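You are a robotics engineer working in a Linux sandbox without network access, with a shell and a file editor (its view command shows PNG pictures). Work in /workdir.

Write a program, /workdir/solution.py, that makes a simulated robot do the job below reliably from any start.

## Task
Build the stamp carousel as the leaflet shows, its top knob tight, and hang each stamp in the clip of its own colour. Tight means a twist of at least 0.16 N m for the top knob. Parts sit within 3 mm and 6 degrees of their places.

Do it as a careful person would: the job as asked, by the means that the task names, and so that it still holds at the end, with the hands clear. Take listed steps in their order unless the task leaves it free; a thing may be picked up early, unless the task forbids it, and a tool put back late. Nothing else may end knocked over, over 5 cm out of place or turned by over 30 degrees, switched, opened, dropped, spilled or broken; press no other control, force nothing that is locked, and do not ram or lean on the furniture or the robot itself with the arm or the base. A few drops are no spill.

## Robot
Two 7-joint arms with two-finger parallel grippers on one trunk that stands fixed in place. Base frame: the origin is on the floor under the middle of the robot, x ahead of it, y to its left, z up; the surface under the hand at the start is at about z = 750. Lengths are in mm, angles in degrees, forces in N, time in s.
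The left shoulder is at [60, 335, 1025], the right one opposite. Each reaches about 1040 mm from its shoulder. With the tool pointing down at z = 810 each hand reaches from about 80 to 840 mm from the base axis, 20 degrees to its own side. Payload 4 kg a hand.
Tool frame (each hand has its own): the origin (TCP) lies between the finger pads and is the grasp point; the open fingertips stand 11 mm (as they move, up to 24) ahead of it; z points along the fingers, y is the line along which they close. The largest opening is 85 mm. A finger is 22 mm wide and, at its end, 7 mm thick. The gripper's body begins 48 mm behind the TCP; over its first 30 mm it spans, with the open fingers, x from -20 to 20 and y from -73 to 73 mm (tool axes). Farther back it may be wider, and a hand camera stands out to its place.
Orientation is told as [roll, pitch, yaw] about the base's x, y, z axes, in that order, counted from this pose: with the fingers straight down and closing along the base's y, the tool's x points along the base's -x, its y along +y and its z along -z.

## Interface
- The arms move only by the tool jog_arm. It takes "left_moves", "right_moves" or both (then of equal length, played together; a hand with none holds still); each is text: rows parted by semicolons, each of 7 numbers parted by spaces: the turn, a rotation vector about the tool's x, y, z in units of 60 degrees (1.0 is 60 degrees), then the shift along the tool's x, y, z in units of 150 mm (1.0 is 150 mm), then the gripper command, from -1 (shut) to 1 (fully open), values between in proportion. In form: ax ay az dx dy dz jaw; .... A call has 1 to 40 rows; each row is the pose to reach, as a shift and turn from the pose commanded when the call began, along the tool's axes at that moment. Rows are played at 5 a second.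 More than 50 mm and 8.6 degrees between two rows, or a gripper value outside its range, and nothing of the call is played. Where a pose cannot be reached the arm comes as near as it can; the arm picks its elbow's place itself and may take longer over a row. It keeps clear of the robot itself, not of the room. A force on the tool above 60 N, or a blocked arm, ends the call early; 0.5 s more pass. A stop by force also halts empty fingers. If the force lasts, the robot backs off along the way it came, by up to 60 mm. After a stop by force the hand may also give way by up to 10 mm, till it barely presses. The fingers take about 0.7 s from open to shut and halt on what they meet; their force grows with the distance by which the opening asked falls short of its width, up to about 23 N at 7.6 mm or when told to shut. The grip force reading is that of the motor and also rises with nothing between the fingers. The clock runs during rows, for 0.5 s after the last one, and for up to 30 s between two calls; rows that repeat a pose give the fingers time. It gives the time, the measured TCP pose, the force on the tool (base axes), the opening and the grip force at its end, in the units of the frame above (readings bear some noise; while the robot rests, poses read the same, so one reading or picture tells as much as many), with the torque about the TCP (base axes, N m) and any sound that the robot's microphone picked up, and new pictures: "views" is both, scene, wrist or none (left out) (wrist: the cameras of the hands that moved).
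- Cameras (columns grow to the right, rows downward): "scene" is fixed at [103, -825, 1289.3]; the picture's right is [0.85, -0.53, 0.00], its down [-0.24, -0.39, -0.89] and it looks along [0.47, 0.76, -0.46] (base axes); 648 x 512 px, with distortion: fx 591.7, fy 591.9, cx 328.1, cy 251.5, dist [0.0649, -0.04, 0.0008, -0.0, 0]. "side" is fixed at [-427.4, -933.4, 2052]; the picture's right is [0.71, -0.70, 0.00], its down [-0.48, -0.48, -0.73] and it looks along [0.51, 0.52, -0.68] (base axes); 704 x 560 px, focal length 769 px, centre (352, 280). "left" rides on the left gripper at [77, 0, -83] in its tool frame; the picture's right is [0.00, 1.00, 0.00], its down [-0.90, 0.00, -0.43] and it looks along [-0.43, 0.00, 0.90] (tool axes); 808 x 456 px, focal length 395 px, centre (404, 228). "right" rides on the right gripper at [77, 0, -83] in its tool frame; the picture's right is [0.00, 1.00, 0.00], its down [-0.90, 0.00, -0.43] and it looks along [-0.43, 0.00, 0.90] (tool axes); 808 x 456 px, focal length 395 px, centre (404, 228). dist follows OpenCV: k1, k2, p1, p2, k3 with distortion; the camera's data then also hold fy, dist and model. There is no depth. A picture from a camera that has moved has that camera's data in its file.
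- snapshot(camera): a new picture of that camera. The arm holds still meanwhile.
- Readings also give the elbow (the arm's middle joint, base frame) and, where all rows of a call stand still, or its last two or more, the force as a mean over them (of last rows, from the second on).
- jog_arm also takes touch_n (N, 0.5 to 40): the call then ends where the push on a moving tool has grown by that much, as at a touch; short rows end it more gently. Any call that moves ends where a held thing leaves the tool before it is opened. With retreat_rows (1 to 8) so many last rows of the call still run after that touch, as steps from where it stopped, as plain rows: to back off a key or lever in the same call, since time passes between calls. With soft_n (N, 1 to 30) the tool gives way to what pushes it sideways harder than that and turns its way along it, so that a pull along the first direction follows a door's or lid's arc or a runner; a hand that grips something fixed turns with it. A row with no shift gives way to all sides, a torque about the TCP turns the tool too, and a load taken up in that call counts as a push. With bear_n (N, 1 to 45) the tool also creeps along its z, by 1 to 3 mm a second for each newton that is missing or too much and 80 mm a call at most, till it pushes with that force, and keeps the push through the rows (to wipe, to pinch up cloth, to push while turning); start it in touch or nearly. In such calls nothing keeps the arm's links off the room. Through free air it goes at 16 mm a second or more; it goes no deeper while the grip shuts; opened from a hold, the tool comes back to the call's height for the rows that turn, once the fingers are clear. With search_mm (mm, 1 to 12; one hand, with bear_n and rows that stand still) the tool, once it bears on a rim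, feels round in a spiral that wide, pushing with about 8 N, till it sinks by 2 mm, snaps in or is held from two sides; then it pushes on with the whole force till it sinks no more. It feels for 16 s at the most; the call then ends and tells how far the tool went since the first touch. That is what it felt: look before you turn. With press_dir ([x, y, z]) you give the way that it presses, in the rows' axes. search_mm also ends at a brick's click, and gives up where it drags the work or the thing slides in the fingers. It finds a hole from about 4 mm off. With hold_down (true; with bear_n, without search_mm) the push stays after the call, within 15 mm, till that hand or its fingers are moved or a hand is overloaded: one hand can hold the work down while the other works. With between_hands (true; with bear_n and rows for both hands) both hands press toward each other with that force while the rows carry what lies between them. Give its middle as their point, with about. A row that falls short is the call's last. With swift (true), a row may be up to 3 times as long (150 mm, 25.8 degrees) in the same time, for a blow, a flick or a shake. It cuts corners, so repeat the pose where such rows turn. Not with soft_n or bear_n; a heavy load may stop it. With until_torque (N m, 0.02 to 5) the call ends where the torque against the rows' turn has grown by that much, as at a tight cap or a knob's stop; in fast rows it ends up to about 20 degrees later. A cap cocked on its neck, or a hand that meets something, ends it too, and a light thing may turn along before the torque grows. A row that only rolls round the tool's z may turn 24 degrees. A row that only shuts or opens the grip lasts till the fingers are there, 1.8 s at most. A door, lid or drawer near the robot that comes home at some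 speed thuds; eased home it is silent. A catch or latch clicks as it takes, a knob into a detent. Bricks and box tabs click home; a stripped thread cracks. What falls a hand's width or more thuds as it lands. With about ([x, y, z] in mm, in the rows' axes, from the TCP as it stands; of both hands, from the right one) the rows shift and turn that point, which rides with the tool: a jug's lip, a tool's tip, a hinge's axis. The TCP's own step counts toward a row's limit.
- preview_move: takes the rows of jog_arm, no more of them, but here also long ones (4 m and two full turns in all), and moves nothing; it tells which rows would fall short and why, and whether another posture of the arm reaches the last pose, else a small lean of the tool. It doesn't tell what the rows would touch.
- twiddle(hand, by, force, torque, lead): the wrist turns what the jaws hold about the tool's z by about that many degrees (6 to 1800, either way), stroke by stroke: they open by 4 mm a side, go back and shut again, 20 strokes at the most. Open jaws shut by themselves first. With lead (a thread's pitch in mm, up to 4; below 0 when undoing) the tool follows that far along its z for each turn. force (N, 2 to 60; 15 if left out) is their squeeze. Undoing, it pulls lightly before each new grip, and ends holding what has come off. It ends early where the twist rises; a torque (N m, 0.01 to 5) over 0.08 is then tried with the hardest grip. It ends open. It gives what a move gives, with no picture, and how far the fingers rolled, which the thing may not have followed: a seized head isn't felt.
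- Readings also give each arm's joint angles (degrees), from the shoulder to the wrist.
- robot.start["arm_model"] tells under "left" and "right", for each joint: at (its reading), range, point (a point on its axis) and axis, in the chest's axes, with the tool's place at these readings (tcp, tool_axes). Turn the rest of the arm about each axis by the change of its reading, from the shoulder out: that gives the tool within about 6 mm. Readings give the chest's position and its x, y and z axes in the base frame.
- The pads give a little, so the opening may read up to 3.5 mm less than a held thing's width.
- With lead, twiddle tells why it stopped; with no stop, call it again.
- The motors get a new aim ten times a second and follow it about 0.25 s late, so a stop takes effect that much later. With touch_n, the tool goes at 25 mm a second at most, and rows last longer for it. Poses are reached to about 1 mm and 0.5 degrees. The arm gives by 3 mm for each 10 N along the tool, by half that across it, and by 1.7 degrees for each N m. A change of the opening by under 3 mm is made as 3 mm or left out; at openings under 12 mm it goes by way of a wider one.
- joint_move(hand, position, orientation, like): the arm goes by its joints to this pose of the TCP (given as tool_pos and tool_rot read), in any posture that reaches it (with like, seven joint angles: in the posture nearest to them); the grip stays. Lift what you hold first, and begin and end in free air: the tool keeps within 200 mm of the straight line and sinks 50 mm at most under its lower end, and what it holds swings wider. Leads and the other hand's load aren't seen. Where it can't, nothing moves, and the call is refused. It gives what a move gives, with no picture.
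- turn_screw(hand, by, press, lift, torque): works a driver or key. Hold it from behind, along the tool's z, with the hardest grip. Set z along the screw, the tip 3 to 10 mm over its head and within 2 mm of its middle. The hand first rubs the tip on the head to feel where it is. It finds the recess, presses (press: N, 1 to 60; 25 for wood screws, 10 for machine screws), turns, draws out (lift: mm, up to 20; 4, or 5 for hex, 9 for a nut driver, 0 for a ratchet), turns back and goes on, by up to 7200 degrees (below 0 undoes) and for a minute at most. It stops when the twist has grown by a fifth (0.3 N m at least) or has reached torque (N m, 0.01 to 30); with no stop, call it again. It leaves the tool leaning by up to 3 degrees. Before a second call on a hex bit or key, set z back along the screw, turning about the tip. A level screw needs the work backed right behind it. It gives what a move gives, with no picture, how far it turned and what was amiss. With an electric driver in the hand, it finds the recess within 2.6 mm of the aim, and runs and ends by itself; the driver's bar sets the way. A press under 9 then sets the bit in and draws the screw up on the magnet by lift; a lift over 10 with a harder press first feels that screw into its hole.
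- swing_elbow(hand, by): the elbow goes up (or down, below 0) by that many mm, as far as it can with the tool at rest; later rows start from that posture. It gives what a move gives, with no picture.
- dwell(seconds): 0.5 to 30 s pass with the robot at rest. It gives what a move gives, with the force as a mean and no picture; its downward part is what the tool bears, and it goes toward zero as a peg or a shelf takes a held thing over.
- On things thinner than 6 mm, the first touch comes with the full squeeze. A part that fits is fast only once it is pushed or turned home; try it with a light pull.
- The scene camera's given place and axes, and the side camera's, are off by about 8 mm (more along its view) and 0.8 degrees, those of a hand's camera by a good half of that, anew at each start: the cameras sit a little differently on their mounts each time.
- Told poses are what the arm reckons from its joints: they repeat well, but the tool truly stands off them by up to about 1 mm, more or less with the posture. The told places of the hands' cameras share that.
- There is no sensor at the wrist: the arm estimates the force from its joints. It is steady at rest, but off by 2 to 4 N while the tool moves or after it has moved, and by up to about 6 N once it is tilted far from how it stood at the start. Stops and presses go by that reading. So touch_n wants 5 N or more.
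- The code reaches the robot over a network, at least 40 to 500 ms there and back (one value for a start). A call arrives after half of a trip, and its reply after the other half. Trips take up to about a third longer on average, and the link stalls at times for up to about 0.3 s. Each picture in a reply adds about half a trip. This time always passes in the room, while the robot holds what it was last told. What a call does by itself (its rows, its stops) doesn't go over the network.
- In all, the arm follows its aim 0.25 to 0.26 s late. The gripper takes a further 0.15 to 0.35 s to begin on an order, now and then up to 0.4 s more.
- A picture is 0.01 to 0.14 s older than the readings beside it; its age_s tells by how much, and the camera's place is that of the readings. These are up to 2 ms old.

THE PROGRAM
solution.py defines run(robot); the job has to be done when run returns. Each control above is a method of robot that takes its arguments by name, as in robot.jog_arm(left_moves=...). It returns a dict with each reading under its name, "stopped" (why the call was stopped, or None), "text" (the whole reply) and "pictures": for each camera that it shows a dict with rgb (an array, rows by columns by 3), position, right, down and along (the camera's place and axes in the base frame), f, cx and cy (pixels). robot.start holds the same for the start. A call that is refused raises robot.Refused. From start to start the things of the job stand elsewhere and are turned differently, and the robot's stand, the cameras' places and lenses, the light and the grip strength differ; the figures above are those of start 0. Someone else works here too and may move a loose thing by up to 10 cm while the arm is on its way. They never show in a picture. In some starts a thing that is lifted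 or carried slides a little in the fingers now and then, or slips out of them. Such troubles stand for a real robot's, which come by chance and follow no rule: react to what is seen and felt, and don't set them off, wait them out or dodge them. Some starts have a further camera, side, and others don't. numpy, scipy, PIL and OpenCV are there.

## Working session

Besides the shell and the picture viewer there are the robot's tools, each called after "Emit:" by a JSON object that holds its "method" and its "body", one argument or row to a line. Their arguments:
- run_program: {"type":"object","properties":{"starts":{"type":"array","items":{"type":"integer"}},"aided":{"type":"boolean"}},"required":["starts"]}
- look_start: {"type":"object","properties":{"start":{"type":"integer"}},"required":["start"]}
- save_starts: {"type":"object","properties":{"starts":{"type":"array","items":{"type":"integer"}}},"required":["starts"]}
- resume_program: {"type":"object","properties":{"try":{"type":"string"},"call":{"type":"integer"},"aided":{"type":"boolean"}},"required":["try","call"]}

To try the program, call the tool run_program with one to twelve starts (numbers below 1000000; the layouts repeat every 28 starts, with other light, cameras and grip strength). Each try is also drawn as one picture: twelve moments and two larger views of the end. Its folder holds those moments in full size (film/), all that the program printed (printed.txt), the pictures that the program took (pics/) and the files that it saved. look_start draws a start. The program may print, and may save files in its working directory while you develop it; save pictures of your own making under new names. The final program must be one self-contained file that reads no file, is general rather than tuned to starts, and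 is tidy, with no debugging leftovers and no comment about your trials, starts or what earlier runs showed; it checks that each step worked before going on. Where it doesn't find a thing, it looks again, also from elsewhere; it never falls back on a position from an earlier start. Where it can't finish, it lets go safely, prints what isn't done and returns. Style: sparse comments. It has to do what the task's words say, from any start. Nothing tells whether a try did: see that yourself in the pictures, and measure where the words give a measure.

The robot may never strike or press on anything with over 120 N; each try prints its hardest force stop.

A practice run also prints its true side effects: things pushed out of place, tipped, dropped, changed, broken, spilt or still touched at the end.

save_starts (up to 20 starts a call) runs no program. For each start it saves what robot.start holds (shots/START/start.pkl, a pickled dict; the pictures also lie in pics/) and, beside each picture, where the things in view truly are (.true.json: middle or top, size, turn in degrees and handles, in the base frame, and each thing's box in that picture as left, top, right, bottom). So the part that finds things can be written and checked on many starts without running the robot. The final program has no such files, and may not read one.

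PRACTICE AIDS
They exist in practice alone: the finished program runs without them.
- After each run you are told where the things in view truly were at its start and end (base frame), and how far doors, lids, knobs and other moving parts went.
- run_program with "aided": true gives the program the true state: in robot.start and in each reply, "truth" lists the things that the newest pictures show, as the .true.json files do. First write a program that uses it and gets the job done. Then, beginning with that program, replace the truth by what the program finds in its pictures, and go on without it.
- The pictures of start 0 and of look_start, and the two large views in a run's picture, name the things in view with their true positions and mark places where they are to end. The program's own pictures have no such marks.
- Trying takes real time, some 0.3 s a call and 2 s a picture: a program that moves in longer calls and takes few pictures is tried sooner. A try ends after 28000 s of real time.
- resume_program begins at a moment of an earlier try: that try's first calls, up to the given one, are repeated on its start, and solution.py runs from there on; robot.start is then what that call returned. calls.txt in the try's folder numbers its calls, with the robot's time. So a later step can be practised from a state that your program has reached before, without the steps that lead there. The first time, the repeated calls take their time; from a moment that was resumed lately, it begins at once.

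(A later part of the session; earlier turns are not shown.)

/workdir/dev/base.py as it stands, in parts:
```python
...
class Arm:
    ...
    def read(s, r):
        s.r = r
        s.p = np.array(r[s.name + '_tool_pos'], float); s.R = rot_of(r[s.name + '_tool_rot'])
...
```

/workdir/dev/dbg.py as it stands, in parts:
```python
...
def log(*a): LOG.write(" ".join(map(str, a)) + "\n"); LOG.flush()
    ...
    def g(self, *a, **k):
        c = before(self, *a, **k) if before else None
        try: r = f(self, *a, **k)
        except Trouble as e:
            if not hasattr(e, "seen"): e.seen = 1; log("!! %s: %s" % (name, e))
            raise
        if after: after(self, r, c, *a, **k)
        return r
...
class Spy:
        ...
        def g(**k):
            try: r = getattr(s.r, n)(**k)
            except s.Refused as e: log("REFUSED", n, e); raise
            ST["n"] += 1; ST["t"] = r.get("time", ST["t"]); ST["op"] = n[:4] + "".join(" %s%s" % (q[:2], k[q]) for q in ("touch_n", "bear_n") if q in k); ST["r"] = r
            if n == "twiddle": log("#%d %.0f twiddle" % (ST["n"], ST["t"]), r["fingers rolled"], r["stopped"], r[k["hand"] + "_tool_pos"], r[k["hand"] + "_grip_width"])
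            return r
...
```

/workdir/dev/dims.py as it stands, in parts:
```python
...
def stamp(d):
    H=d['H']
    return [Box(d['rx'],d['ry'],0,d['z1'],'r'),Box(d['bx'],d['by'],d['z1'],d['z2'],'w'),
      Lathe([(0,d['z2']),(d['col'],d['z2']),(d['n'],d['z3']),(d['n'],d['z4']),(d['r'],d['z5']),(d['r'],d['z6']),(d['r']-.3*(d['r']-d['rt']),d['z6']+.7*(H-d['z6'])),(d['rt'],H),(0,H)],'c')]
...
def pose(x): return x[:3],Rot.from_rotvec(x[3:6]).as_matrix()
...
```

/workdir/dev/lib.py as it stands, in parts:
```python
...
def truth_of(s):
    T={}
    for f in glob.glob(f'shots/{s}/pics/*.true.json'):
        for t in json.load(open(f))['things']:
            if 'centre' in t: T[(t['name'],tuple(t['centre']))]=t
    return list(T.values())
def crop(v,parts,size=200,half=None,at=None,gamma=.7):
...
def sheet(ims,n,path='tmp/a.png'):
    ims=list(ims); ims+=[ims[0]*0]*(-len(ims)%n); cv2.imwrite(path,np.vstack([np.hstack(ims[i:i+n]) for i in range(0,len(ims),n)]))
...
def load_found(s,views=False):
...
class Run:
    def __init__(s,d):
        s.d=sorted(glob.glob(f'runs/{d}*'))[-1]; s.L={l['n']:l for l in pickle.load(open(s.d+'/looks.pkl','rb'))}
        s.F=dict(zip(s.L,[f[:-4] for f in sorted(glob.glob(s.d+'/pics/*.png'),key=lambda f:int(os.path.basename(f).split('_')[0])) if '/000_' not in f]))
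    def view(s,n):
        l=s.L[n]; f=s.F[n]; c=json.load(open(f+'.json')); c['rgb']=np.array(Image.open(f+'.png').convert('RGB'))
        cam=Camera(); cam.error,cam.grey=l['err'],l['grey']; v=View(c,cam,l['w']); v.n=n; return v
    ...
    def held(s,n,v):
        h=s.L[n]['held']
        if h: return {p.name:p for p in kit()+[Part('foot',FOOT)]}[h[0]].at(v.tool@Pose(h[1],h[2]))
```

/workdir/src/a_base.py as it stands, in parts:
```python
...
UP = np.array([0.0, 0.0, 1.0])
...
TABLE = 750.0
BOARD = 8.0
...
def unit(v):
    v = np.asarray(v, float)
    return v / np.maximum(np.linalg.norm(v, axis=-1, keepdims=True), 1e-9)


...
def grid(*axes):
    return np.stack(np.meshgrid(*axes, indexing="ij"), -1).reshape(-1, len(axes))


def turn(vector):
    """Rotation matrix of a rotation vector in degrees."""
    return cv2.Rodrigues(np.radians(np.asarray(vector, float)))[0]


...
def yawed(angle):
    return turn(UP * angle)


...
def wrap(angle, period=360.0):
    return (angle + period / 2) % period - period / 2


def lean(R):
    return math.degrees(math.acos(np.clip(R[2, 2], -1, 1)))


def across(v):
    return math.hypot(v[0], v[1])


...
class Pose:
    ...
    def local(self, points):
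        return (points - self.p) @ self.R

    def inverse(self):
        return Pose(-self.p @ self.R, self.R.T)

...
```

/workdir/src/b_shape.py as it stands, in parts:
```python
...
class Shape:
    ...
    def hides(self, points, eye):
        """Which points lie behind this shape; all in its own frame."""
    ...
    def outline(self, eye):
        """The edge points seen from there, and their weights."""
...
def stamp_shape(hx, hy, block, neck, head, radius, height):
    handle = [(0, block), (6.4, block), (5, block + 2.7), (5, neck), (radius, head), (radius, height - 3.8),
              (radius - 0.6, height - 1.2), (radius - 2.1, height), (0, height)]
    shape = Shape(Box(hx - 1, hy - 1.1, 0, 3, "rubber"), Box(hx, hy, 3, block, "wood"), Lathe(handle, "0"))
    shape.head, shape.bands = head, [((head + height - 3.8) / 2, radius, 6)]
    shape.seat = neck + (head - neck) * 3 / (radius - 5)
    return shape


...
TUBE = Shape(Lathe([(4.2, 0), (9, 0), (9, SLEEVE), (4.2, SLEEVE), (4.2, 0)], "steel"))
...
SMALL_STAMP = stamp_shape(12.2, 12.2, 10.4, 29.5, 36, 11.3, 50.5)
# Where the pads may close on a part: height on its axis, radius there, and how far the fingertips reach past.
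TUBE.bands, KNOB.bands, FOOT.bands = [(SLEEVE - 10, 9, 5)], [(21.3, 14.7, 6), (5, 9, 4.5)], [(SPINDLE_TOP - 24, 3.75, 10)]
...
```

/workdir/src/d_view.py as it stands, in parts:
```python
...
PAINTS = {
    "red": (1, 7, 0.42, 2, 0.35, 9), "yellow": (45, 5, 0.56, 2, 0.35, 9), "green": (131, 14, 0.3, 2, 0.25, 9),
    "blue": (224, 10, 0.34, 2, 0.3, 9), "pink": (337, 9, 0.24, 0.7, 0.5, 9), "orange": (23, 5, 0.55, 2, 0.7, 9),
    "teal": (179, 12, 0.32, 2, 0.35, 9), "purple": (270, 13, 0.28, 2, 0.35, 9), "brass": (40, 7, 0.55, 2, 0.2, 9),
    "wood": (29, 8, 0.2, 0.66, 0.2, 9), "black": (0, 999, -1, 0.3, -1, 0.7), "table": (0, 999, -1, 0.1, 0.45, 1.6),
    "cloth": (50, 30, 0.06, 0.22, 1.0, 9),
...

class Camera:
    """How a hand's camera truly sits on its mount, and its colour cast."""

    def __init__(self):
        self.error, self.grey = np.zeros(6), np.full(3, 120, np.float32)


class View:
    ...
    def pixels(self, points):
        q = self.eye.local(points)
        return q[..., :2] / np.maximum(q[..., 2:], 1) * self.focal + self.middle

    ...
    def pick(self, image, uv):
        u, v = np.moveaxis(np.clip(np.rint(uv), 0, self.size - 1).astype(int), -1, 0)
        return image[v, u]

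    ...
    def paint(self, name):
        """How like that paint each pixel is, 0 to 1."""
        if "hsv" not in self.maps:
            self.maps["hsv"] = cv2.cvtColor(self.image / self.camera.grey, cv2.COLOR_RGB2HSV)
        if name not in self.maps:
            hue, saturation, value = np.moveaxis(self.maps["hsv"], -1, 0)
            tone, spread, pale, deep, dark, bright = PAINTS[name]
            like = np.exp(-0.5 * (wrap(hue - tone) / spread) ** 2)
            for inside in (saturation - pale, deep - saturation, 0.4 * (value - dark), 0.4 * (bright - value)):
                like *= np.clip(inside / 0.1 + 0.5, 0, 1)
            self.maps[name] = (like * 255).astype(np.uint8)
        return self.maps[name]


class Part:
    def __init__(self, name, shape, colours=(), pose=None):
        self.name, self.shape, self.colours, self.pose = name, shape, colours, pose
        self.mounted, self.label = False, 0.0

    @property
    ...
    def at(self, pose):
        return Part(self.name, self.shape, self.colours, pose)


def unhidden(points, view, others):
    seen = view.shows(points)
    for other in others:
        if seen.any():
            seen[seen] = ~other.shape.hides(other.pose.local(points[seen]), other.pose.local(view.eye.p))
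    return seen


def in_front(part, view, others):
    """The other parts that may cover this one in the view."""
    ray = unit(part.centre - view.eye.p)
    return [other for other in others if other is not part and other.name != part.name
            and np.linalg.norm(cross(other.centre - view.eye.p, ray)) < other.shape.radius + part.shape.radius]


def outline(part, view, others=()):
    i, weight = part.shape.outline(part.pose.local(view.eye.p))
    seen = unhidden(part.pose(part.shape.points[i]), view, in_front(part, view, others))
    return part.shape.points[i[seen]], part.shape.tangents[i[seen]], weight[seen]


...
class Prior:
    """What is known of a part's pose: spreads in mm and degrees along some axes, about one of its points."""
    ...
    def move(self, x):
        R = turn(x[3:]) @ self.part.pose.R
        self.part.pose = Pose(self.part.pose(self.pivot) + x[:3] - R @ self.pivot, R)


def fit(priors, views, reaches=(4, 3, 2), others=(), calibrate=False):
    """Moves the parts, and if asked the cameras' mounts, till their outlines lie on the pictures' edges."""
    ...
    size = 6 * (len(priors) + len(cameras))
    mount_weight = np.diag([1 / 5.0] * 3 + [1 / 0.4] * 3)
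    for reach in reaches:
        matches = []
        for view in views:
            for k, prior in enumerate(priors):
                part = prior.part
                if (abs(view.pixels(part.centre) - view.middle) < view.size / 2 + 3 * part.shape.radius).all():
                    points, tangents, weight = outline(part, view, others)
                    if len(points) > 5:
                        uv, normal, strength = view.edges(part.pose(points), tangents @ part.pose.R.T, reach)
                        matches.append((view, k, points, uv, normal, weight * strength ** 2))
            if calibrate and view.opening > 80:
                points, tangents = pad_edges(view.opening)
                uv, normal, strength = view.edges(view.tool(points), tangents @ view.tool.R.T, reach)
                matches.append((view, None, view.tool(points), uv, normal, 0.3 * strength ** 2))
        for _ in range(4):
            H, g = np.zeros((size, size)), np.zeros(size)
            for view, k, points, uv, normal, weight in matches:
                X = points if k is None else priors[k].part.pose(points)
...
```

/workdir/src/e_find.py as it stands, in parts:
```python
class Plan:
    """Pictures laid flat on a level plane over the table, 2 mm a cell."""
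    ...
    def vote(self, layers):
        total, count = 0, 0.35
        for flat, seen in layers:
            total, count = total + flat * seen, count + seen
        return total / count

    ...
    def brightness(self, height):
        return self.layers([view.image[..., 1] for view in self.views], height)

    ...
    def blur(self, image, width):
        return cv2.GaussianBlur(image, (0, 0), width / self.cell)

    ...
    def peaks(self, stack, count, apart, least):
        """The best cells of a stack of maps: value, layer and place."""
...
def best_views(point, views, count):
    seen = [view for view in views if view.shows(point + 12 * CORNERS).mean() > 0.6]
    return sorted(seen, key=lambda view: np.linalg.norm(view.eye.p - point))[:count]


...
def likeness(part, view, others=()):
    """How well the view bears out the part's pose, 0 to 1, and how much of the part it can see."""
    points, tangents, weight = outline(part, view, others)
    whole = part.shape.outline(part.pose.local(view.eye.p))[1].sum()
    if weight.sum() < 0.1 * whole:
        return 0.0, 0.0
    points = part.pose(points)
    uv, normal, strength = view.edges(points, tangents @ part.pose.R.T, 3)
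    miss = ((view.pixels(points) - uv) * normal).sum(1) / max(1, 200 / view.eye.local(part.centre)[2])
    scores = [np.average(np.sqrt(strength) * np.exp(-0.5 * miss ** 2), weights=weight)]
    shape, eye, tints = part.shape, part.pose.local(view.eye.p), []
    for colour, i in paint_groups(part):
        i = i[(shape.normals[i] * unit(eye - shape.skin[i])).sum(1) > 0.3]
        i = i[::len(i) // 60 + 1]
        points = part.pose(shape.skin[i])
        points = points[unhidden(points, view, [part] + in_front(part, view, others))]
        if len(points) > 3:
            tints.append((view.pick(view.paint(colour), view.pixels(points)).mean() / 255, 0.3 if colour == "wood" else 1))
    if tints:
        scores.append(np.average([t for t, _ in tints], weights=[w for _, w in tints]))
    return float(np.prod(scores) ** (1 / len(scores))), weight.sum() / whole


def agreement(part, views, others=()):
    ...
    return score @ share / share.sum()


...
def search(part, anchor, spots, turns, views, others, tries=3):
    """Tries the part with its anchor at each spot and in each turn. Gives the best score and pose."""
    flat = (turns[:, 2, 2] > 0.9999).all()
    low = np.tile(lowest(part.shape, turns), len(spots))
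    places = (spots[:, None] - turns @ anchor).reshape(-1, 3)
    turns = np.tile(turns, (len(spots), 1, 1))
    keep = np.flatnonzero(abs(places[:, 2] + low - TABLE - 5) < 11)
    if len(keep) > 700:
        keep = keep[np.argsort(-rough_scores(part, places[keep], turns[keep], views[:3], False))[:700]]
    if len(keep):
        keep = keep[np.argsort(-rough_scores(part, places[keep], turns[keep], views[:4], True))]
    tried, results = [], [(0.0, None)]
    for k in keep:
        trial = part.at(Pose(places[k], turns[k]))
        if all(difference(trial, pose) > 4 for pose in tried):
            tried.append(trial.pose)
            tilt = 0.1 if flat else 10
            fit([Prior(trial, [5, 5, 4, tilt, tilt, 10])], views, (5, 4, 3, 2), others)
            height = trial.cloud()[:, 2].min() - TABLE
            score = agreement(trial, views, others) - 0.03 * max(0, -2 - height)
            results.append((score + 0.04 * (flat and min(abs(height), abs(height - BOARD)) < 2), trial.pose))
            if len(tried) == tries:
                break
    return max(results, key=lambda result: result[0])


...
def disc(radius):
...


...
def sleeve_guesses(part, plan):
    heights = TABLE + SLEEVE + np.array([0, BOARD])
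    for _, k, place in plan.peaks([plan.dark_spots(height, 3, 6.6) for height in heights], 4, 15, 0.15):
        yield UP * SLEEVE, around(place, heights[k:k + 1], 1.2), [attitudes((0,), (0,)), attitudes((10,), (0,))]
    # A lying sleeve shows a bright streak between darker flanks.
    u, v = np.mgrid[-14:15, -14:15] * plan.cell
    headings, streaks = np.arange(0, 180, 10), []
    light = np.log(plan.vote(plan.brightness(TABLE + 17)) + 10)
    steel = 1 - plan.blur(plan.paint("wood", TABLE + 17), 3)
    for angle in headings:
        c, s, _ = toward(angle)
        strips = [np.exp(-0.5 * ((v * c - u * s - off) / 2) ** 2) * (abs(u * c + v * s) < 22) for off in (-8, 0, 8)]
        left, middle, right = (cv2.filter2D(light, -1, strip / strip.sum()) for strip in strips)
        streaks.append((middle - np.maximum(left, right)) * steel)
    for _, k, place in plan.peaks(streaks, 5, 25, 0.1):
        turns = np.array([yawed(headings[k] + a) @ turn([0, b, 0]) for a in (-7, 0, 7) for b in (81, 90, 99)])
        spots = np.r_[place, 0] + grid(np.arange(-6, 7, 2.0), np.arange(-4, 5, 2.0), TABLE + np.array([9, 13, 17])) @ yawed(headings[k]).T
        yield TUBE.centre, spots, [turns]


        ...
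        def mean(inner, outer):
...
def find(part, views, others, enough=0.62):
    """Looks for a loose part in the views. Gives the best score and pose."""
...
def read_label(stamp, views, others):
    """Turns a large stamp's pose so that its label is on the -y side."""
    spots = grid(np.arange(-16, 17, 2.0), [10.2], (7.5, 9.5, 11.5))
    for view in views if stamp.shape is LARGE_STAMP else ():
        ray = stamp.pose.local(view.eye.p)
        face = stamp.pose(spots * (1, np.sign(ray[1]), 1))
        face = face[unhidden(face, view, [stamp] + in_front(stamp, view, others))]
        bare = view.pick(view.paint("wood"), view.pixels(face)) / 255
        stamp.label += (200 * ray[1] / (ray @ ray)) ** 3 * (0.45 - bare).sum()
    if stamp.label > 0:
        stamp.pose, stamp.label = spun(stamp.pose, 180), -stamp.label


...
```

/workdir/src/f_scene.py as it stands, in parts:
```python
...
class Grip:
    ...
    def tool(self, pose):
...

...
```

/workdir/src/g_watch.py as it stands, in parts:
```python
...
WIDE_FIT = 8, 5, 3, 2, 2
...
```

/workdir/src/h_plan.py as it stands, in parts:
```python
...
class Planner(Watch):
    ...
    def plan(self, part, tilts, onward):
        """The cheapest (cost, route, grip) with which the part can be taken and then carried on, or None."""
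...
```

```bash
cd /workdir && export OMP_NUM_THREADS=1 OPENBLAS_NUM_THREADS=1; cat > dev/sub.py <<'E'
def sub(f,a,b,n=1):
    f='/workdir/src/'+f; s=open(f).read(); assert s.count(a)==n,(f,a,s.count(a)); open(f,'w').write(s.replace(a,b))
E
python - <<'E'
exec(open('dev/sub.py').read())
sub('d_view.py','''        if "hsv" not in self.maps:
            self.maps["hsv"] = cv2.cvtColor(self.image / self.camera.grey, cv2.COLOR_RGB2HSV)
        if name not in self.maps:
            hue, saturation, value = np.moveaxis(self.maps["hsv"], -1, 0)
            tone, spread, pale, deep, dark, bright = PAINTS[name]
            like = np.exp(-0.5 * (wrap(hue - tone) / spread) ** 2)
            for inside in (saturation - pale, deep - saturation, 0.4 * (value - dark), 0.4 * (bright - value)):
                like *= np.clip(inside / 0.1 + 0.5, 0, 1)
            self.maps[name] = (like * 255).astype(np.uint8)
        return self.maps[name]
''','''        if name not in self.maps:
            self.maps[name] = (like_paint(self.hsv(self.image), name) * 255).astype(np.uint8)
        return self.maps[name]

    def hsv(self, rgb):
        return cv2.cvtColor(rgb / self.camera.grey, cv2.COLOR_RGB2HSV)

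    def colours(self, points):
        return self.hsv(self.pick(self.image, self.pixels(points))[None])[0]
''')
sub('d_view.py','''"""How like that paint each pixel is, 0 to 1."""''','''"""How like that paint each pixel is, 0 to 255."""''')
sub('d_view.py','''class Camera:''','''def like_paint(hsv, name, shade=1.0):
    hue, saturation, value = np.moveaxis(hsv, -1, 0)
    tone, spread, pale, deep, dark, bright = PAINTS[name]
    like = np.exp(-0.5 * (wrap(hue - tone) / spread) ** 2)
    for inside in (saturation - pale, deep - saturation, 0.4 * (value / shade - dark), 0.4 * (bright - value)):
        like *= np.clip(inside / 0.1 + 0.5, 0, 1)
    return like


class Camera:''')
sub('d_view.py','''    def __init__(self, name, shape, colours=(), pose=None):
        self.name, self.shape, self.colours, self.pose = name, shape, colours, pose
        self.mounted, self.label = False, 0.0
''','''    def __init__(self, name, shape, colours=(), pose=None, label=0.0):
        self.name, self.shape, self.colours, self.pose = name, shape, colours, pose
        self.mounted, self.label = False, label
''')
sub('d_view.py','return Part(self.name, self.shape, self.colours, pose)','return Part(self.name, self.shape, self.colours, pose, self.label)')
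sub('d_view.py','''    i, weight = part.shape.outline(part.pose.local(view.eye.p))
    seen = unhidden(part.pose(part.shape.points[i]), view, in_front(part, view, others))
    return part.shape.points[i[seen]], part.shape.tangents[i[seen]], weight[seen]
''','''    """Edge points in the part's frame, their directions and weights, and the share of the outline in view."""
    eye = part.pose.local(view.eye.p)
    i, weight = part.shape.outline(eye)
    edges = np.c_[part.shape.points[i], part.shape.tangents[i], weight]
    if part.label > 1 and unit(eye)[1] < -0.2:
        edges = np.vstack([edges, LABEL[~part.shape.hides(LABEL[:, :3], eye)]])
    seen = edges[unhidden(part.pose(edges[:, :3]), view, in_front(part, view, others))]
    return seen[:, :3], seen[:, 3:6], seen[:, 6], seen[:, 6].sum() / edges[:, 6].sum()
''')
sub('d_view.py','points, tangents, weight = outline(part, view, others)','points, tangents, weight, _ = outline(part, view, others)')
sub('e_find.py','''    points, tangents, weight = outline(part, view, others)
    whole = part.shape.outline(part.pose.local(view.eye.p))[1].sum()
    if weight.sum() < 0.1 * whole:
''','''    points, tangents, weight, share = outline(part, view, others)
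    if share < 0.1:
''')
sub('e_find.py',', weight.sum() / whole',', share')
sub('e_find.py','view.pick(view.paint(colour), view.pixels(points)).mean() / 255, 0.3','like_paint(view.colours(points), colour, 0.35).mean(), 0.3')
sub('e_find.py','''    """Turns a large stamp's pose so that its label is on the -y side."""''','''    """Turns a large stamp's pose so that its label, pale with dark print, is on the -y side."""''')
sub('e_find.py','''        bare = view.pick(view.paint("wood"), view.pixels(face)) / 255
        stamp.label += (200 * ray[1] / (ray @ ray)) ** 3 * (0.45 - bare).sum()
    if stamp.label > 0:
''','''        if len(face) > 25:
            _, saturation, value = view.colours(face).T
            signs = (0.38 - np.median(saturation)) / 0.1, (np.log(value + 0.05).std() - 0.14) / 0.08
            stamp.label -= np.clip(800 * ray[1] / (ray @ ray), -2, 2) ** 3 * np.clip(signs, -1, 1).sum()
    stamp.label = np.clip(stamp.label, -20, 20)
    if stamp.label < 0:
''')
sub('b_shape.py','''# Where the pads may''','''LABEL = np.array([(x, -10.2, z, 1, 0, 0, 0.7) for x in np.linspace(-19, 19, 16) for z in (4.7, 14.2)]
                 + [(x, -10.2, z, 0, 0, 1, 1) for x in (-20.2, 20.2) for z in (6, 8.3, 10.6, 13)])
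# Where the pads may''')
E
cat > dev/t_hold.py <<'E'
exec(open('/workdir/dev/lib.py').read())
def minima(h,v,waist):
    res=[]
    for swing,shift in grid((0,6,-6,12,-12),(0,3,-3)):
      for reach in (WIDE_FIT,(3,2,2)):
        t=h.at(h.pose); Prior(t,[1]*6,pivot=waist).move(np.r_[-shift*UP,swing*v.tool.R[:,1]])
        fit([Prior(t,[3,.5,3,.7,5,8],v.tool.R,waist)],[v],reach); g=v.tool.inverse()@t.pose
        res.append((agreement(t,[v]),np.degrees(g.R[0,2]),*g(waist)[[0,2]]))
    out=[]
    for x in sorted(res,reverse=True):
        if all(abs(x[1]-y[1])>2 or abs(x[3]-y[3])>1.5 for y in out): out.append(x)
    return 'first %.2f %.0f / %.2f %.0f || '%(*res[0][:2],*res[1][:2])+' | '.join('%.2f t%.0f x%.1f z%.1f'%o for o in out[:3])
r=Run('020')
for n,m in (121,121),(124,121),(126,121),(128,121),(148,148),(151,148),(153,148),(100,100),(105,100),(108,100),(183,178),(186,178),(251,243):
    v=r.view(n); h=r.held(m,v); read_label(h,[v],[]); print(n,'%.1f'%h.label,minima(h,v,r.L[m]['held'][3]))
E
python dev/t_hold.py
```

```text
121 16.0 first 0.70 0 / 0.70 1 || 0.70 t0 x0.2 z17.0 | 0.63 t3 x2.6 z16.9 | 0.63 t6 x-0.3 z17.6
124 16.0 first 0.65 2 / 0.65 2 || 0.67 t1 x0.9 z15.9 | 0.64 t7 x-0.0 z17.8 | 0.62 t-2 x-0.4 z17.9
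126 16.0 first 0.68 2 / 0.65 1 || 0.68 t2 x1.6 z16.1 | 0.65 t0 x0.1 z17.1 | 0.65 t7 x0.1 z17.1
128 16.0 first 0.69 2 / 0.68 1 || 0.70 t1 x0.1 z17.1 | 0.65 t6 x-0.5 z18.1 | 0.63 t7 x0.6 z16.1
148 16.0 first 0.65 0 / 0.65 0 || 0.65 t0 x0.2 z17.6 | 0.61 t6 x-0.3 z18.3 | 0.58 t4 x3.3 z16.8
151 16.0 first 0.68 1 / 0.67 -0 || 0.68 t1 x0.7 z16.6 | 0.65 t7 x-0.2 z18.0 | 0.64 t7 x1.1 z15.6
153 16.0 first 0.70 0 / 0.70 1 || 0.70 t1 x1.3 z16.7 | 0.66 t6 x-0.0 z17.8 | 0.66 t-1 x-0.1 z18.0
100 16.0 first 0.70 -0 / 0.70 -0 || 0.70 t-0 x-0.4 z18.9 | 0.67 t0 x0.5 z17.2 | 0.56 t5 x-0.4 z19.0
105 16.0 first 0.76 0 / 0.76 0 || 0.76 t0 x0.1 z18.3 | 0.66 t7 x-0.2 z18.6 | 0.60 t10 x0.2 z18.1
108 0.0 first 0.69 0 / 0.69 0 || 0.70 t1 x0.8 z17.8 | 0.59 t3 x1.7 z16.9 | 0.58 t7 x0.2 z17.9
183 16.0 first 0.75 1 / 0.75 1 || 0.76 t1 x0.6 z17.3 | 0.61 t8 x0.8 z17.1 | 0.58 t5 x0.6 z17.7
186 5.2 first 0.67 1 / 0.67 1 || 0.68 t1 x0.5 z17.5 | 0.59 t4 x2.4 z16.0 | 0.56 t8 x0.8 z17.0
251 0.0 first 0.68 1 / 0.68 1 || 0.68 t1 x0.2 z17.8 | 0.58 t4 x2.6 z17.7 | 0.55 t8 x0.5 z17.4
```

```bash
cd /workdir && export OMP_NUM_THREADS=1 OPENBLAS_NUM_THREADS=1; python - <<'E'
exec(open('dev/sub.py').read())
sub('b_shape.py','''    shape.seat = neck''','''    shape.length[shape.points[:, 2] > block + 0.1] *= 1.5
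    shape.length[(np.hypot(*shape.points[:, :2].T) < 7) & (shape.points[:, 2] < neck)] *= 2
    shape.seat = neck''')
E
python dev/t_hold.py; (python dev/t_find.py 0 3 7 10 11 13 > tmp/d1.txt & python dev/t_find.py 17 19 20 21 23 26 > tmp/d2.txt; wait); cat tmp/d1.txt tmp/d2.txt | sed 's/ [0-9]*s |/ |/g'
```

```text
121 16.0 first 0.69 0 / 0.70 0 || 0.70 t0 x-0.2 z17.5 | 0.63 t6 x-0.5 z17.9 | 0.62 t6 x1.1 z15.1
124 16.0 first 0.64 1 / 0.65 1 || 0.66 t1 x0.8 z16.0 | 0.63 t-1 x-0.2 z17.7 | 0.63 t6 x-0.1 z17.9
126 16.0 first 0.68 1 / 0.67 0 || 0.68 t2 x1.5 z16.2 | 0.67 t0 x-0.0 z17.3 | 0.65 t6 x-0.4 z18.0
128 16.0 first 0.70 1 / 0.70 0 || 0.70 t1 x-0.3 z17.7 | 0.66 t7 x-0.8 z18.5 | 0.63 t7 x0.4 z16.5
148 16.0 first 0.65 0 / 0.66 0 || 0.66 t0 x-0.1 z18.0 | 0.64 t0 x0.7 z16.4 | 0.61 t6 x-0.4 z18.5
151 16.0 first 0.69 0 / 0.68 0 || 0.69 t0 x0.5 z17.0 | 0.65 t6 x0.2 z17.3 | 0.61 t7 x1.6 z14.8
153 16.0 first 0.70 0 / 0.70 0 || 0.70 t0 x0.2 z17.4 | 0.66 t6 x-0.3 z18.2 | 0.63 t7 x0.8 z16.1
100 16.0 first 0.71 -0 / 0.71 -0 || 0.71 t-0 x-0.4 z18.9 | 0.68 t0 x0.6 z17.1 | 0.58 t5 x-0.4 z18.9
105 16.0 first 0.75 0 / 0.75 0 || 0.75 t0 x-0.2 z18.6 | 0.65 t7 x-0.6 z19.2 | 0.60 t9 x-0.0 z18.4
108 0.0 first 0.69 0 / 0.69 0 || 0.69 t0 x-0.2 z18.7 | 0.60 t3 x-0.5 z19.2 | 0.59 t3 x1.5 z17.1
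183 16.0 first 0.75 0 / 0.75 0 || 0.75 t0 x0.3 z17.8 | 0.62 t8 x0.7 z17.4 | 0.54 t14 x1.1 z16.9
186 5.2 first 0.67 1 / 0.67 0 || 0.67 t1 x0.5 z17.6 | 0.60 t4 x2.4 z16.0 | 0.57 t7 x0.4 z17.9
251 0.0 first 0.68 1 / 0.68 0 || 0.68 t1 x0.1 z17.9 | 0.56 t6 x0.1 z17.9 | 0.56 t4 x2.7 z17.8
0 3s foot 0.77 | lar 0.80 | sma 0.80 | red 0.82 | yel 0.81 | gre 0.63 | blu 0.76 | pin 0.84 | ora 0.75 | tea 0.74 | pur 0.71 | kno 0.73 | fir 0.90 | sec 0.80 0s [ 0.87 -0.43 -0.26]
3 3s foot 0.61 | lar 0.79 | sma 0.82 | red 0.80 | yel 0.82 | gre 0.71 | blu 0.80 | pin 0.71 | ora 0.75 | tea 0.85 | pur 0.72 | kno 0.87 | fir 0.92 | sec 0.37 1s BAD [ 118.5 -369.9   -8.8] 11 [  7.87 -25.15  -0.98]
7 3s foot 0.52 | lar 0.78 | sma 0.84 | red 0.77 | yel 0.83 | gre 0.73 | blu 0.75 | pin 0.70 | ora 0.75 | tea 0.73 | pur 0.75 | kno 0.86 | fir 0.90 | sec 0.81 0s [ 0.3  -0.42 -0.35]
10 4s foot 0.59 | lar 0.82 | sma 0.76 | red 0.79 | yel 0.85 | gre 0.73 | blu 0.80 | pin 0.70 | ora 0.76 | tea 0.76 | pur 0.74 | kno 0.83 | fir 0.81 | sec 0.88 1s [-0.84 -0.33 -0.4 ]
11 4s foot 0.76 MISSING second sleeve | lar 0.78 | sma 0.82 | red 0.81 | yel 0.81 | gre 0.72 | blu 0.80 | pin 0.86 | ora 0.78 | tea 0.75 | pur 0.74 | kno 0.85 | fir 0.91 0s [ 0.23 -0.32  0.61]
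13 3s foot 0.47 | lar 0.79 | sma 0.81 | red 0.73 | yel 0.78 | gre 0.73 | blu 0.78 | pin 0.74 | ora 0.76 | tea 0.70 | pur 0.68 | kno 0.85 | fir 0.87 | sec 0.82 0s [-0.47  0.47 -0.53]
17 4s foot 0.57 | lar 0.83 | sma 0.83 | red 0.76 | yel 0.80 | gre 0.71 | blu 0.79 | pin 0.72 | ora 0.74 | tea 0.86 | pur 0.71 | kno 0.84 | fir 0.88 | sec 0.35 1s BAD [ 77.5 -65.8   2.3] 8 [ 4.84 -4.69 -0.3 ]
19 3s foot 0.65 | lar 0.81 | sma 0.82 | red 0.72 | yel 0.80 | gre 0.82 | blu 0.72 | pin 0.73 | ora 0.76 | tea 0.80 | pur 0.69 | kno 0.85 1s BAD [-1.1 -2.4 -0.8] 1 | fir 0.79 | sec 0.86 1s [-0.8  -1.27 -0.73]
20 4s foot 0.60 | lar 0.82 | sma 0.83 | red 0.70 | yel 0.71 | gre 0.71 | blu 0.77 | pin 0.73 | ora 0.83 | tea 0.84 | pur 0.79 | kno 0.86 | fir 0.87 | sec 0.08 1s BAD [ 509.1 -128.9  -19.9] 88 [35.77 -9.29 -1.79]
21 4s foot 0.68 | lar 0.78 | sma 0.82 | red 0.81 | yel 0.70 | gre 0.76 | blu 0.80 | pin 0.71 | ora 0.74 | tea 0.71 | pur 0.68 | kno 0.81 | fir 0.84 | sec 0.21 1s BAD [-87.  225.    9.5] 3 [-7.32 16.51  0.61]
23 3s foot 0.53 | lar 0.81 | sma 0.76 | red 0.83 | yel 0.81 | gre 0.75 | blu 0.77 | pin 0.68 | ora 0.74 | tea 0.74 | pur 0.86 | kno 0.82 | fir 0.91 | sec 0.14 1s BAD [-347.     7.     1.2] -10 [-24.06   0.86  -0.05]
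26 3s foot 0.59 MISSING second sleeve | lar 0.81 | sma 0.80 | red 0.84 | yel 0.83 | gre 0.75 | blu 0.82 | pin 0.67 | ora 0.72 | tea 0.78 | pur 0.69 | kno 0.86 | fir 0.86 0s [ 0.07 -0.58 -0.76]
```

```bash
cd /workdir && export OMP_NUM_THREADS=1 OPENBLAS_NUM_THREADS=1; cat > /tmp/a.py <<'E'
exec(open('/workdir/dev/lib.py').read())
for s in range(28): print(s,[(np.round(t['centre']).astype(int).tolist(),round(t['tilt'])) for t in truth_of(s) if 'sleeve' in t['name'] and 3<t['tilt']<177],end='; ')
ims=[]
for s in (3,11,17,20,21,23,26):
    P,B,V=load_found(s,True); f=[p for p in P if p.name=='first sleeve'][0]
    t=max([t for t in truth_of(s) if 'sleeve' in t['name']],key=lambda t:np.linalg.norm(f.centre-t['centre'])); print(s,t)
    for v in best_views(np.array(t['centre']),V,4): ims.append(crop(v,[f],190,half=45,at=np.array(t['centre'])))
sheet(ims,8)
E
python /tmp/a.py
```

```text
0 []; 1 []; 2 []; 3 [([491, 117, 758], 90)]; 4 []; 5 []; 6 [([303, 229, 758], 90)]; 7 []; 8 [([586, 194, 758], 90)]; 9 []; 10 []; 11 [([634, 64, 758], 90)]; 12 []; 13 []; 14 []; 15 []; 16 []; 17 [([443, 51, 758], 90)]; 18 []; 19 []; 20 [([433, 133, 758], 90)]; 21 [([376, -491, 758], 90)]; 22 []; 23 [([514, -114, 758], 90)]; 24 []; 25 []; 26 [([363, -149, 758], 90)]; 27 []; 3 {'name': 'spindle sleeve', 'centre': [491.0, 117.0, 758.0], 'size': [18.0, 18.0, 52.0], 'yaw': -3.0, 'tilt': 90, 'foot_top_z': [747.0, 770.0], 'box': [259, 116, 321, 140]}
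11 {'name': 'spindle sleeve', 'centre': [634.0, 64.0, 758.0], 'size': [18.0, 18.0, 52.0], 'yaw': 173.0, 'tilt': 90, 'foot_top_z': [747.0, 770.0], 'box': [214, 259, 269, 280]}
17 {'name': 'spindle sleeve', 'centre': [443.0, 51.0, 758.0], 'size': [18.0, 18.0, 52.0], 'yaw': 3.0, 'tilt': 90, 'foot_top_z': [747.0, 770.0], 'box': [392, 0, 452, 25]}
20 {'name': 'spindle sleeve', 'centre': [433.0, 133.0, 758.0], 'size': [18.0, 18.0, 52.0], 'yaw': -13.0, 'tilt': 90, 'foot_top_z': [747.0, 770.0], 'box': [393, 94, 449, 126]}
21 {'name': 'spindle sleeve', 'centre': [376.0, -491.0, 758.0], 'size': [18.0, 18.0, 52.0], 'yaw': -178.0, 'tilt': 90, 'foot_top_z': [747.0, 770.0]}
23 {'name': 'spindle sleeve', 'centre': [514.0, -114.0, 758.0], 'size': [18.0, 18.0, 52.0], 'yaw': -3.0, 'tilt': 90, 'foot_top_z': [747.0, 770.0], 'box': [5, 154, 74, 174]}
26 {'name': 'spindle sleeve', 'centre': [363.0, -149.0, 758.0], 'size': [18.0, 18.0, 52.0], 'yaw': 88.0, 'tilt': 90, 'foot_top_z': [747.0, 770.0], 'box': [33, 33, 75, 93]}
```

View /workdir/tmp/a.png

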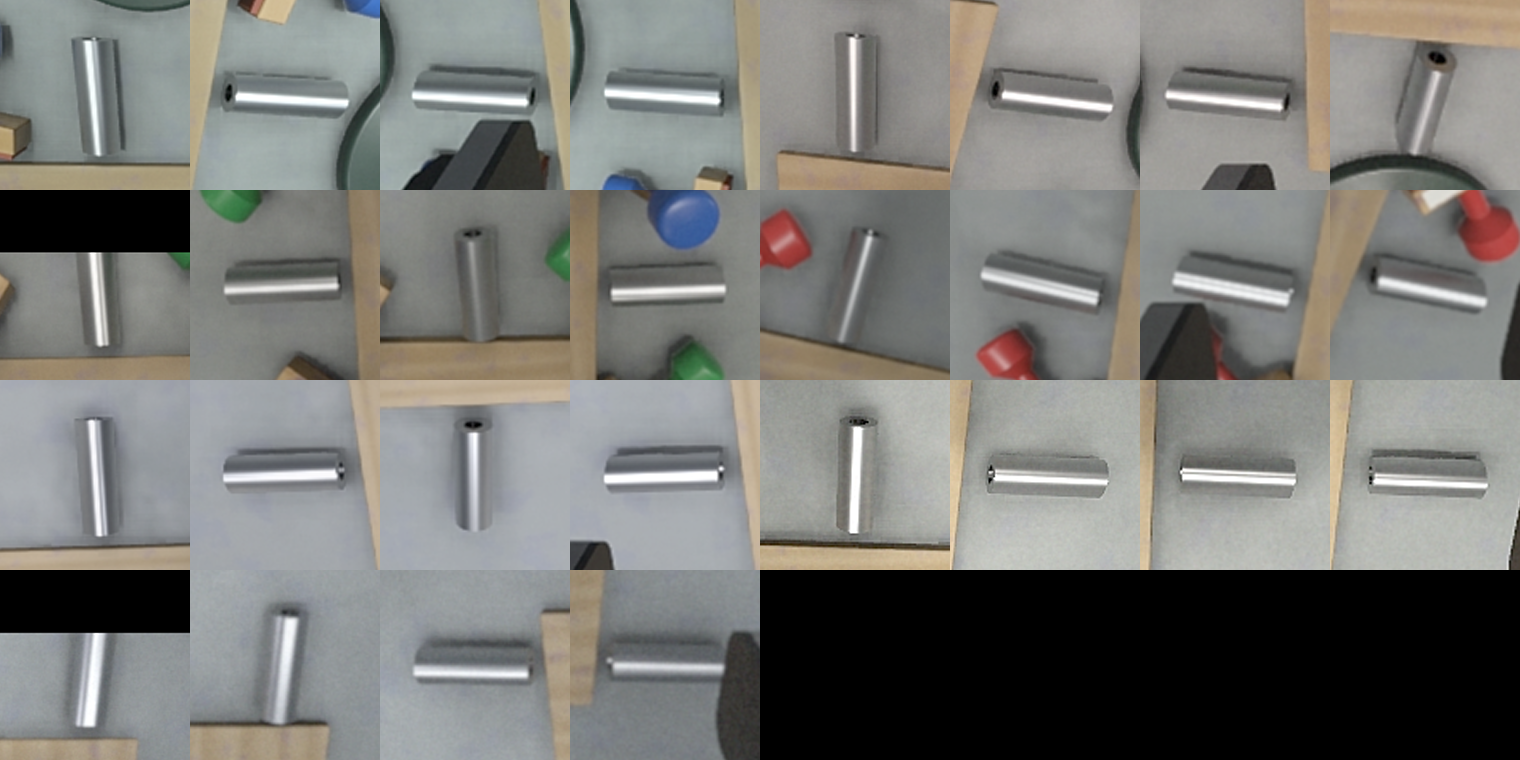

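```bash
cd /workdir && export OMP_NUM_THREADS=1 OPENBLAS_NUM_THREADS=1; cat > /tmp/a.py <<'E'
exec(open('/workdir/dev/lib.py').read())
ims=[]
for s in (3,11,17,20,21,23,26):
    P,B,V=load_found(s,True); f=[p for p in P if p.name=='first sleeve'][0]
    t=max([t for t in truth_of(s) if 'sleeve' in t['name']],key=lambda t:np.linalg.norm(f.centre-t['centre'])); c=np.array(t['centre'])
    pl=Plan(V); G=[g for g in sleeve_guesses(f,pl) if g[0][2]<30]
    print(s,c,[g[1].mean(0)[:2].round().tolist() for g in G])
    R=yawed(t['yaw']+90)@turn([0,90,0]); p=Part('x',TUBE,(),Pose(c-R@TUBE.centre,R)); W=best_views(c,V,5); fit([Prior(p,[5,5,4,10,10,10])],W,(5,4,3,2)); print('   true fit %.2f'%agreement(p,W),p.centre-c,lean(p.pose.R))
    if s in (17,20): ims.append(np.dstack([np.clip(pl.vote(pl.brightness(TABLE+17)),0,255).astype(np.uint8)]*3))
sheet(ims,2)
E
python /tmp/a.py
```

```text
3 [491. 117. 758.] [[498.0, -616.0], [606.0, -626.0], [808.0, -382.0], [580.0, 654.0], [810.0, -540.0]]
   true fit 0.75 [-0.54  0.7  -0.74] 90.04052834920597
11 [634.  64. 758.] [[770.0, -692.0], [464.0, -686.0], [416.0, 618.0], [812.0, 636.0], [638.0, -686.0]]
   true fit 0.77 [-0.26 -1.46  0.92] 89.52481947516341
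17 [443.  51. 758.] [[542.0, 522.0], [304.0, 510.0], [672.0, 522.0], [816.0, 222.0], [798.0, -196.0]]
   true fit 0.70 [-0.91 -0.28 -0.39] 90.17389705098977
20 [433. 133. 758.] [[842.0, -520.0], [552.0, -660.0], [340.0, -658.0], [312.0, 652.0], [842.0, -440.0]]
   true fit 0.69 [-0.26  0.04  0.01] 89.89715435650837
21 [ 376. -491.  758.] [[788.0, -544.0], [790.0, 302.0], [786.0, -704.0], [448.0, 532.0], [580.0, 534.0]]
   true fit 0.60 [-0.02 -0.42 -3.09] 90.03746817142921
23 [ 514. -114.  758.] [[618.0, -622.0], [820.0, -656.0], [112.0, -306.0], [596.0, -606.0], [188.0, -310.0]]
   true fit 0.75 [0.59 0.23 0.04] 90.03122730357467
26 [ 363. -149.  758.] [[854.0, -648.0], [602.0, -652.0], [316.0, -642.0], [862.0, 536.0], [744.0, -662.0]]
   true fit 0.65 [ 0.29 -0.74 -0.44] 89.92185108085756
```

View /workdir/tmp/a.png

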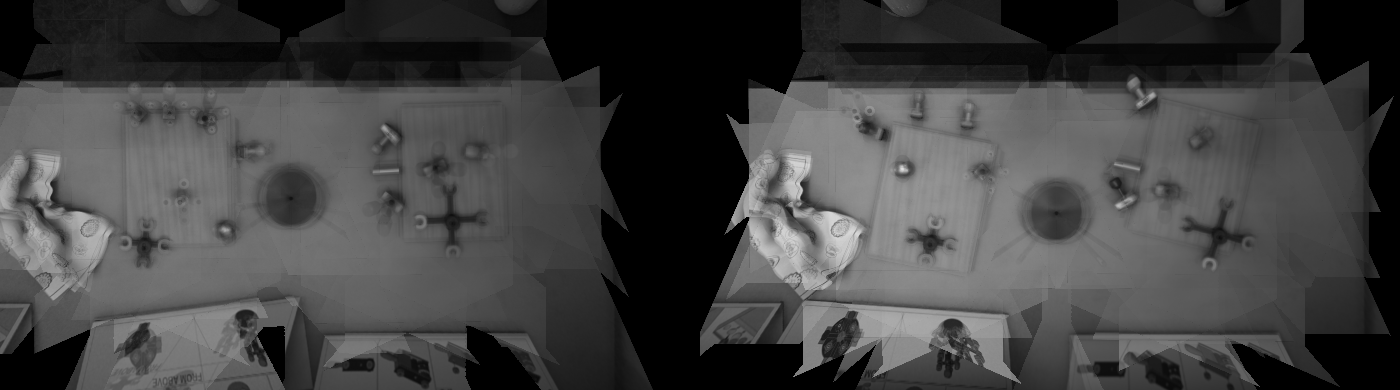

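```bash
cd /workdir && export OMP_NUM_THREADS=1 OPENBLAS_NUM_THREADS=1; python - <<'E'
exec(open('dev/sub.py').read())
sub('e_find.py','''    light = np.log(plan.vote(plan.brightness(TABLE + 17)) + 10)
    steel = 1 - plan.blur(plan.paint("wood", TABLE + 17), 3)
''','''    layers = list(plan.brightness(TABLE + 17))
    covered = plan.vote((1, seen) for _, seen in layers)
    light = np.log(plan.vote(layers) / (covered + 1e-3) + 40)
    steel = (1 - plan.blur(plan.paint("wood", TABLE + 17), 3)) * cv2.erode(covered, disc(8))
    steel *= np.clip(1 - 3 * plan.blur(plan.paint("cloth", TABLE + 17), 15), 0, 1)
''')
sub('e_find.py','plan.peaks(streaks, 5, 25, 0.1)','plan.peaks(streaks, 10, 25, 0.04)')
E
cat > /tmp/a.py <<'E'
exec(open('/workdir/dev/lib.py').read())
_p=Plan.peaks
def pk(s,st,*a):
    r=_p(s,st,*a)
    if len(st)>10: print('   ',[('%.2f'%v+'*'*int(across(pl-c[:2])<12)) for v,k,pl in r])
    return r
Plan.peaks=pk
for s in (3,11,17,20,21,23,26):
    P,B,V=load_found(s,True); f=[p for p in P if p.name=='first sleeve'][0]
    t=max([t for t in truth_of(s) if 'sleeve' in t['name']],key=lambda t:np.linalg.norm(f.centre-t['centre'])); c=np.array(t['centre'])
    p=Part('second sleeve',TUBE); t0=time.time(); sc,p.pose=find(p,V,[q for q in P if q.name!=p.name]); print(s,'%.2f'%sc,p.pose and (p.centre-c,lean(p.pose.R)),'%.1fs'%(time.time()-t0))
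E
python /tmp/a.py
```

```text
    ['0.20*', '0.19', '0.17', '0.16', '0.14', '0.13', '0.13', '0.12', '0.12', '0.12']
3 0.49 (array([0.75, 0.94, 1.54]), 84.93214395848439) 2.0s
    ['0.30*', '0.22', '0.20', '0.16', '0.16', '0.15', '0.13', '0.12', '0.12', '0.12']
11 0.43 (array([ 207.03, -552.43,    0.06]), 84.49116089376474) 1.5s
    ['0.28*', '0.18', '0.15', '0.14', '0.14', '0.14', '0.11', '0.11', '0.11', '0.10']
17 0.30 (array([ 275.96, -777.45,    2.69]), 89.11127413582543) 1.8s
    ['0.31*', '0.20', '0.17', '0.17', '0.16', '0.16', '0.15', '0.15', '0.15', '0.14']
20 0.44 (array([ 356.66, -587.8 ,    2.16]), 83.29040282314975) 1.5s
    ['0.23*', '0.17', '0.17', '0.16', '0.16', '0.15', '0.14', '0.13', '0.12', '0.11']
21 0.51 (array([396.96, 255.67,   1.62]), 86.39137026749083) 1.7s
    ['0.20', '0.20*', '0.16', '0.15', '0.14', '0.13', '0.10', '0.10', '0.10', '0.10']
23 0.47 (array([ 359.47, -294.75,    1.65]), 84.99978189583037) 1.6s
    ['0.26*', '0.20', '0.15', '0.12', '0.11', '0.11', '0.10', '0.10', '0.10', '0.10']
26 0.45 (array([ 445.9 , -220.62,    2.31]), 81.91820963922488) 2.1s
```

```bash
cd /workdir && export OMP_NUM_THREADS=1 OPENBLAS_NUM_THREADS=1; python - <<'E'
exec(open('dev/sub.py').read())
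sub('e_find.py','''plan.peaks(streaks, 10, 25, 0.04):
        turns = np.array([yawed(headings[k] + a) @ turn([0, b, 0]) for a in (-7, 0, 7) for b in (81, 90, 99)])
        spots = np.r_[place, 0] + grid(np.arange(-6, 7, 2.0), np.arange(-4, 5, 2.0), TABLE + np.array([9, 13, 17])) @ yawed(headings[k]).T
        yield TUBE.centre, spots, [turns]
''','''plan.peaks(streaks, 6, 25, 0.06):
        spots = np.r_[place, TABLE] + grid(np.arange(-7.5, 8, 1.5), np.arange(-4.5, 5, 1.5), [8.7]) @ yawed(headings[k]).T
        for rise, slopes in (0, (90,)), (BOARD, (90,)), (BOARD / 2, (80, 100)):
            turns = [yawed(headings[k] + a) @ turn([0, slope, 0]) for a in range(-6, 7, 3) for slope in slopes]
            yield TUBE.centre, spots + rise * UP, [np.array(turns)]
''')
sub('e_find.py','''    flat = (turns[:, 2, 2] > 0.9999).all()
''','''    flat = (turns[:, 2, 2] > 0.9999).all() or (abs(turns[:, 2, 2]) < 1e-4).all()
''')
sub('e_find.py','''    if len(keep) > 700:
''','''    if len(keep) > 700 and part.colours:
''')
E
python /tmp/a.py | grep -v '^ '
```

```text
3 0.75 (array([-0.6 ,  0.87, -0.53]), 90.00641022747887) 1.9s
11 0.81 (array([-0.24, -1.47,  0.87]), 90.0100624615144) 1.4s
17 0.74 (array([-0.94, -0.24, -0.44]), 90.00215456247258) 1.6s
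20 0.73 (array([-0.3 ,  0.07, -0.04]), 89.996981089507) 1.4s
21 0.71 (array([-1.24,  0.45, -0.23]), 89.99312853437097) 1.7s
23 0.79 (array([0.6 , 0.2 , 0.07]), 90.00086514180943) 1.4s
26 0.68 (array([ 0.27, -0.8 , -0.63]), 90.00020666932532) 1.7s
```

```bash
cd /workdir && export OMP_NUM_THREADS=1 OPENBLAS_NUM_THREADS=1; (python dev/t_find.py 0 3 7 10 11 13 > tmp/d1.txt & python dev/t_find.py 17 19 20 21 23 26 > tmp/d2.txt; wait); cat tmp/d1.txt tmp/d2.txt | grep -E 'BAD|MISS' | cut -c1-300; (python dev/dry.py 3 11 17 20 > tmp/d1.txt 2>&1 &  python dev/dry.py 21 23 26 > tmp/d2.txt 2>&1; wait); cat tmp/d1.txt tmp/d2.txt | sed -E 's/[a-z ]{5}\/[lr] t0 c[0-2],? ?//g'
```

```text
19 3s foot 0.65 | lar 0.81 2s | sma 0.82 2s | red 0.72 1s | yel 0.80 1s | gre 0.82 1s | blu 0.72 1s | pin 0.73 1s | ora 0.76 2s | tea 0.80 1s | pur 0.69 1s | kno 0.85 1s BAD [-1.1 -2.4 -0.8] 1 | fir 0.79 0s | sec 0.86 1s [-0.8  -1.27 -0.73]
3 14s calls 291 [461.  21.] [461.  21.] [] | blues/l L87 t-90 c0, secos/l L89 t-90 c0, secos/l L90 t58 c2, largw/l L6 t0 c0, red s/l t0 c3, blues/l L90 t-58 c0, knobk/r t0 c6, teals/r L92 t58 c0, 
11 19s calls 314 [624. -41.] [475.  -0.] [] | grees/l L88 t-90 c0, grees/l L90 t-45 c0, largw/l L6 t0 c0, yells/l L88 t45 c1, secos/l L90 t58 c0, pinks/r L91 t90 c0, pinks/r L90 t58 c0, 
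17 20s calls 308 [ 496. -139.] [ 430. -120.] [] | teals/r L92 t-45 c0, blues/r L11 t0 c0, grees/l L93 t90 c0, grees/l L90 t-58 c0, secos/l L90 t90 c0, secos/l L90 t58 c0, purps/r t0 c3, pinks/r t0 c3, 
20 18s calls 330 [525.  -8.] [525.  -8.] [] | red s/l L93 t58 c0, yells/r L87 t58 c1, secos/l L90 t58 c0, orans/r L91 t-115 c0, orans/r L90 t-58 c0, teals/l L92 t58 c3, purps/r L92 t45 c0, 
21 15s calls 265 [ 429. -123.] [ 429. -123.] [] | yells/r L88 t-45 c0, largw/l L5 t0 c0, blues/l L11 t0 c7, secos/r L90 t90 c0, secos/r L90 t-58 c0, knobk/l t0 c3, pinks/r t0 c3
23 16s calls 284 [604.  44.] [430.  45.] [] | largw/l L6 t0 c0, yells/l L12 t0 c0, secos/r L90 t58 c0, knobk/r L68 t-45 c0, purps/r L92 t90 c0, purps/r L90 t58 c0, 
26 16s calls 254 [546.  31.] [460.  30.] [] | blues/r L18 t0 c1, secos/r L90 t90 c0, secos/r L90 t58 c0, 
```

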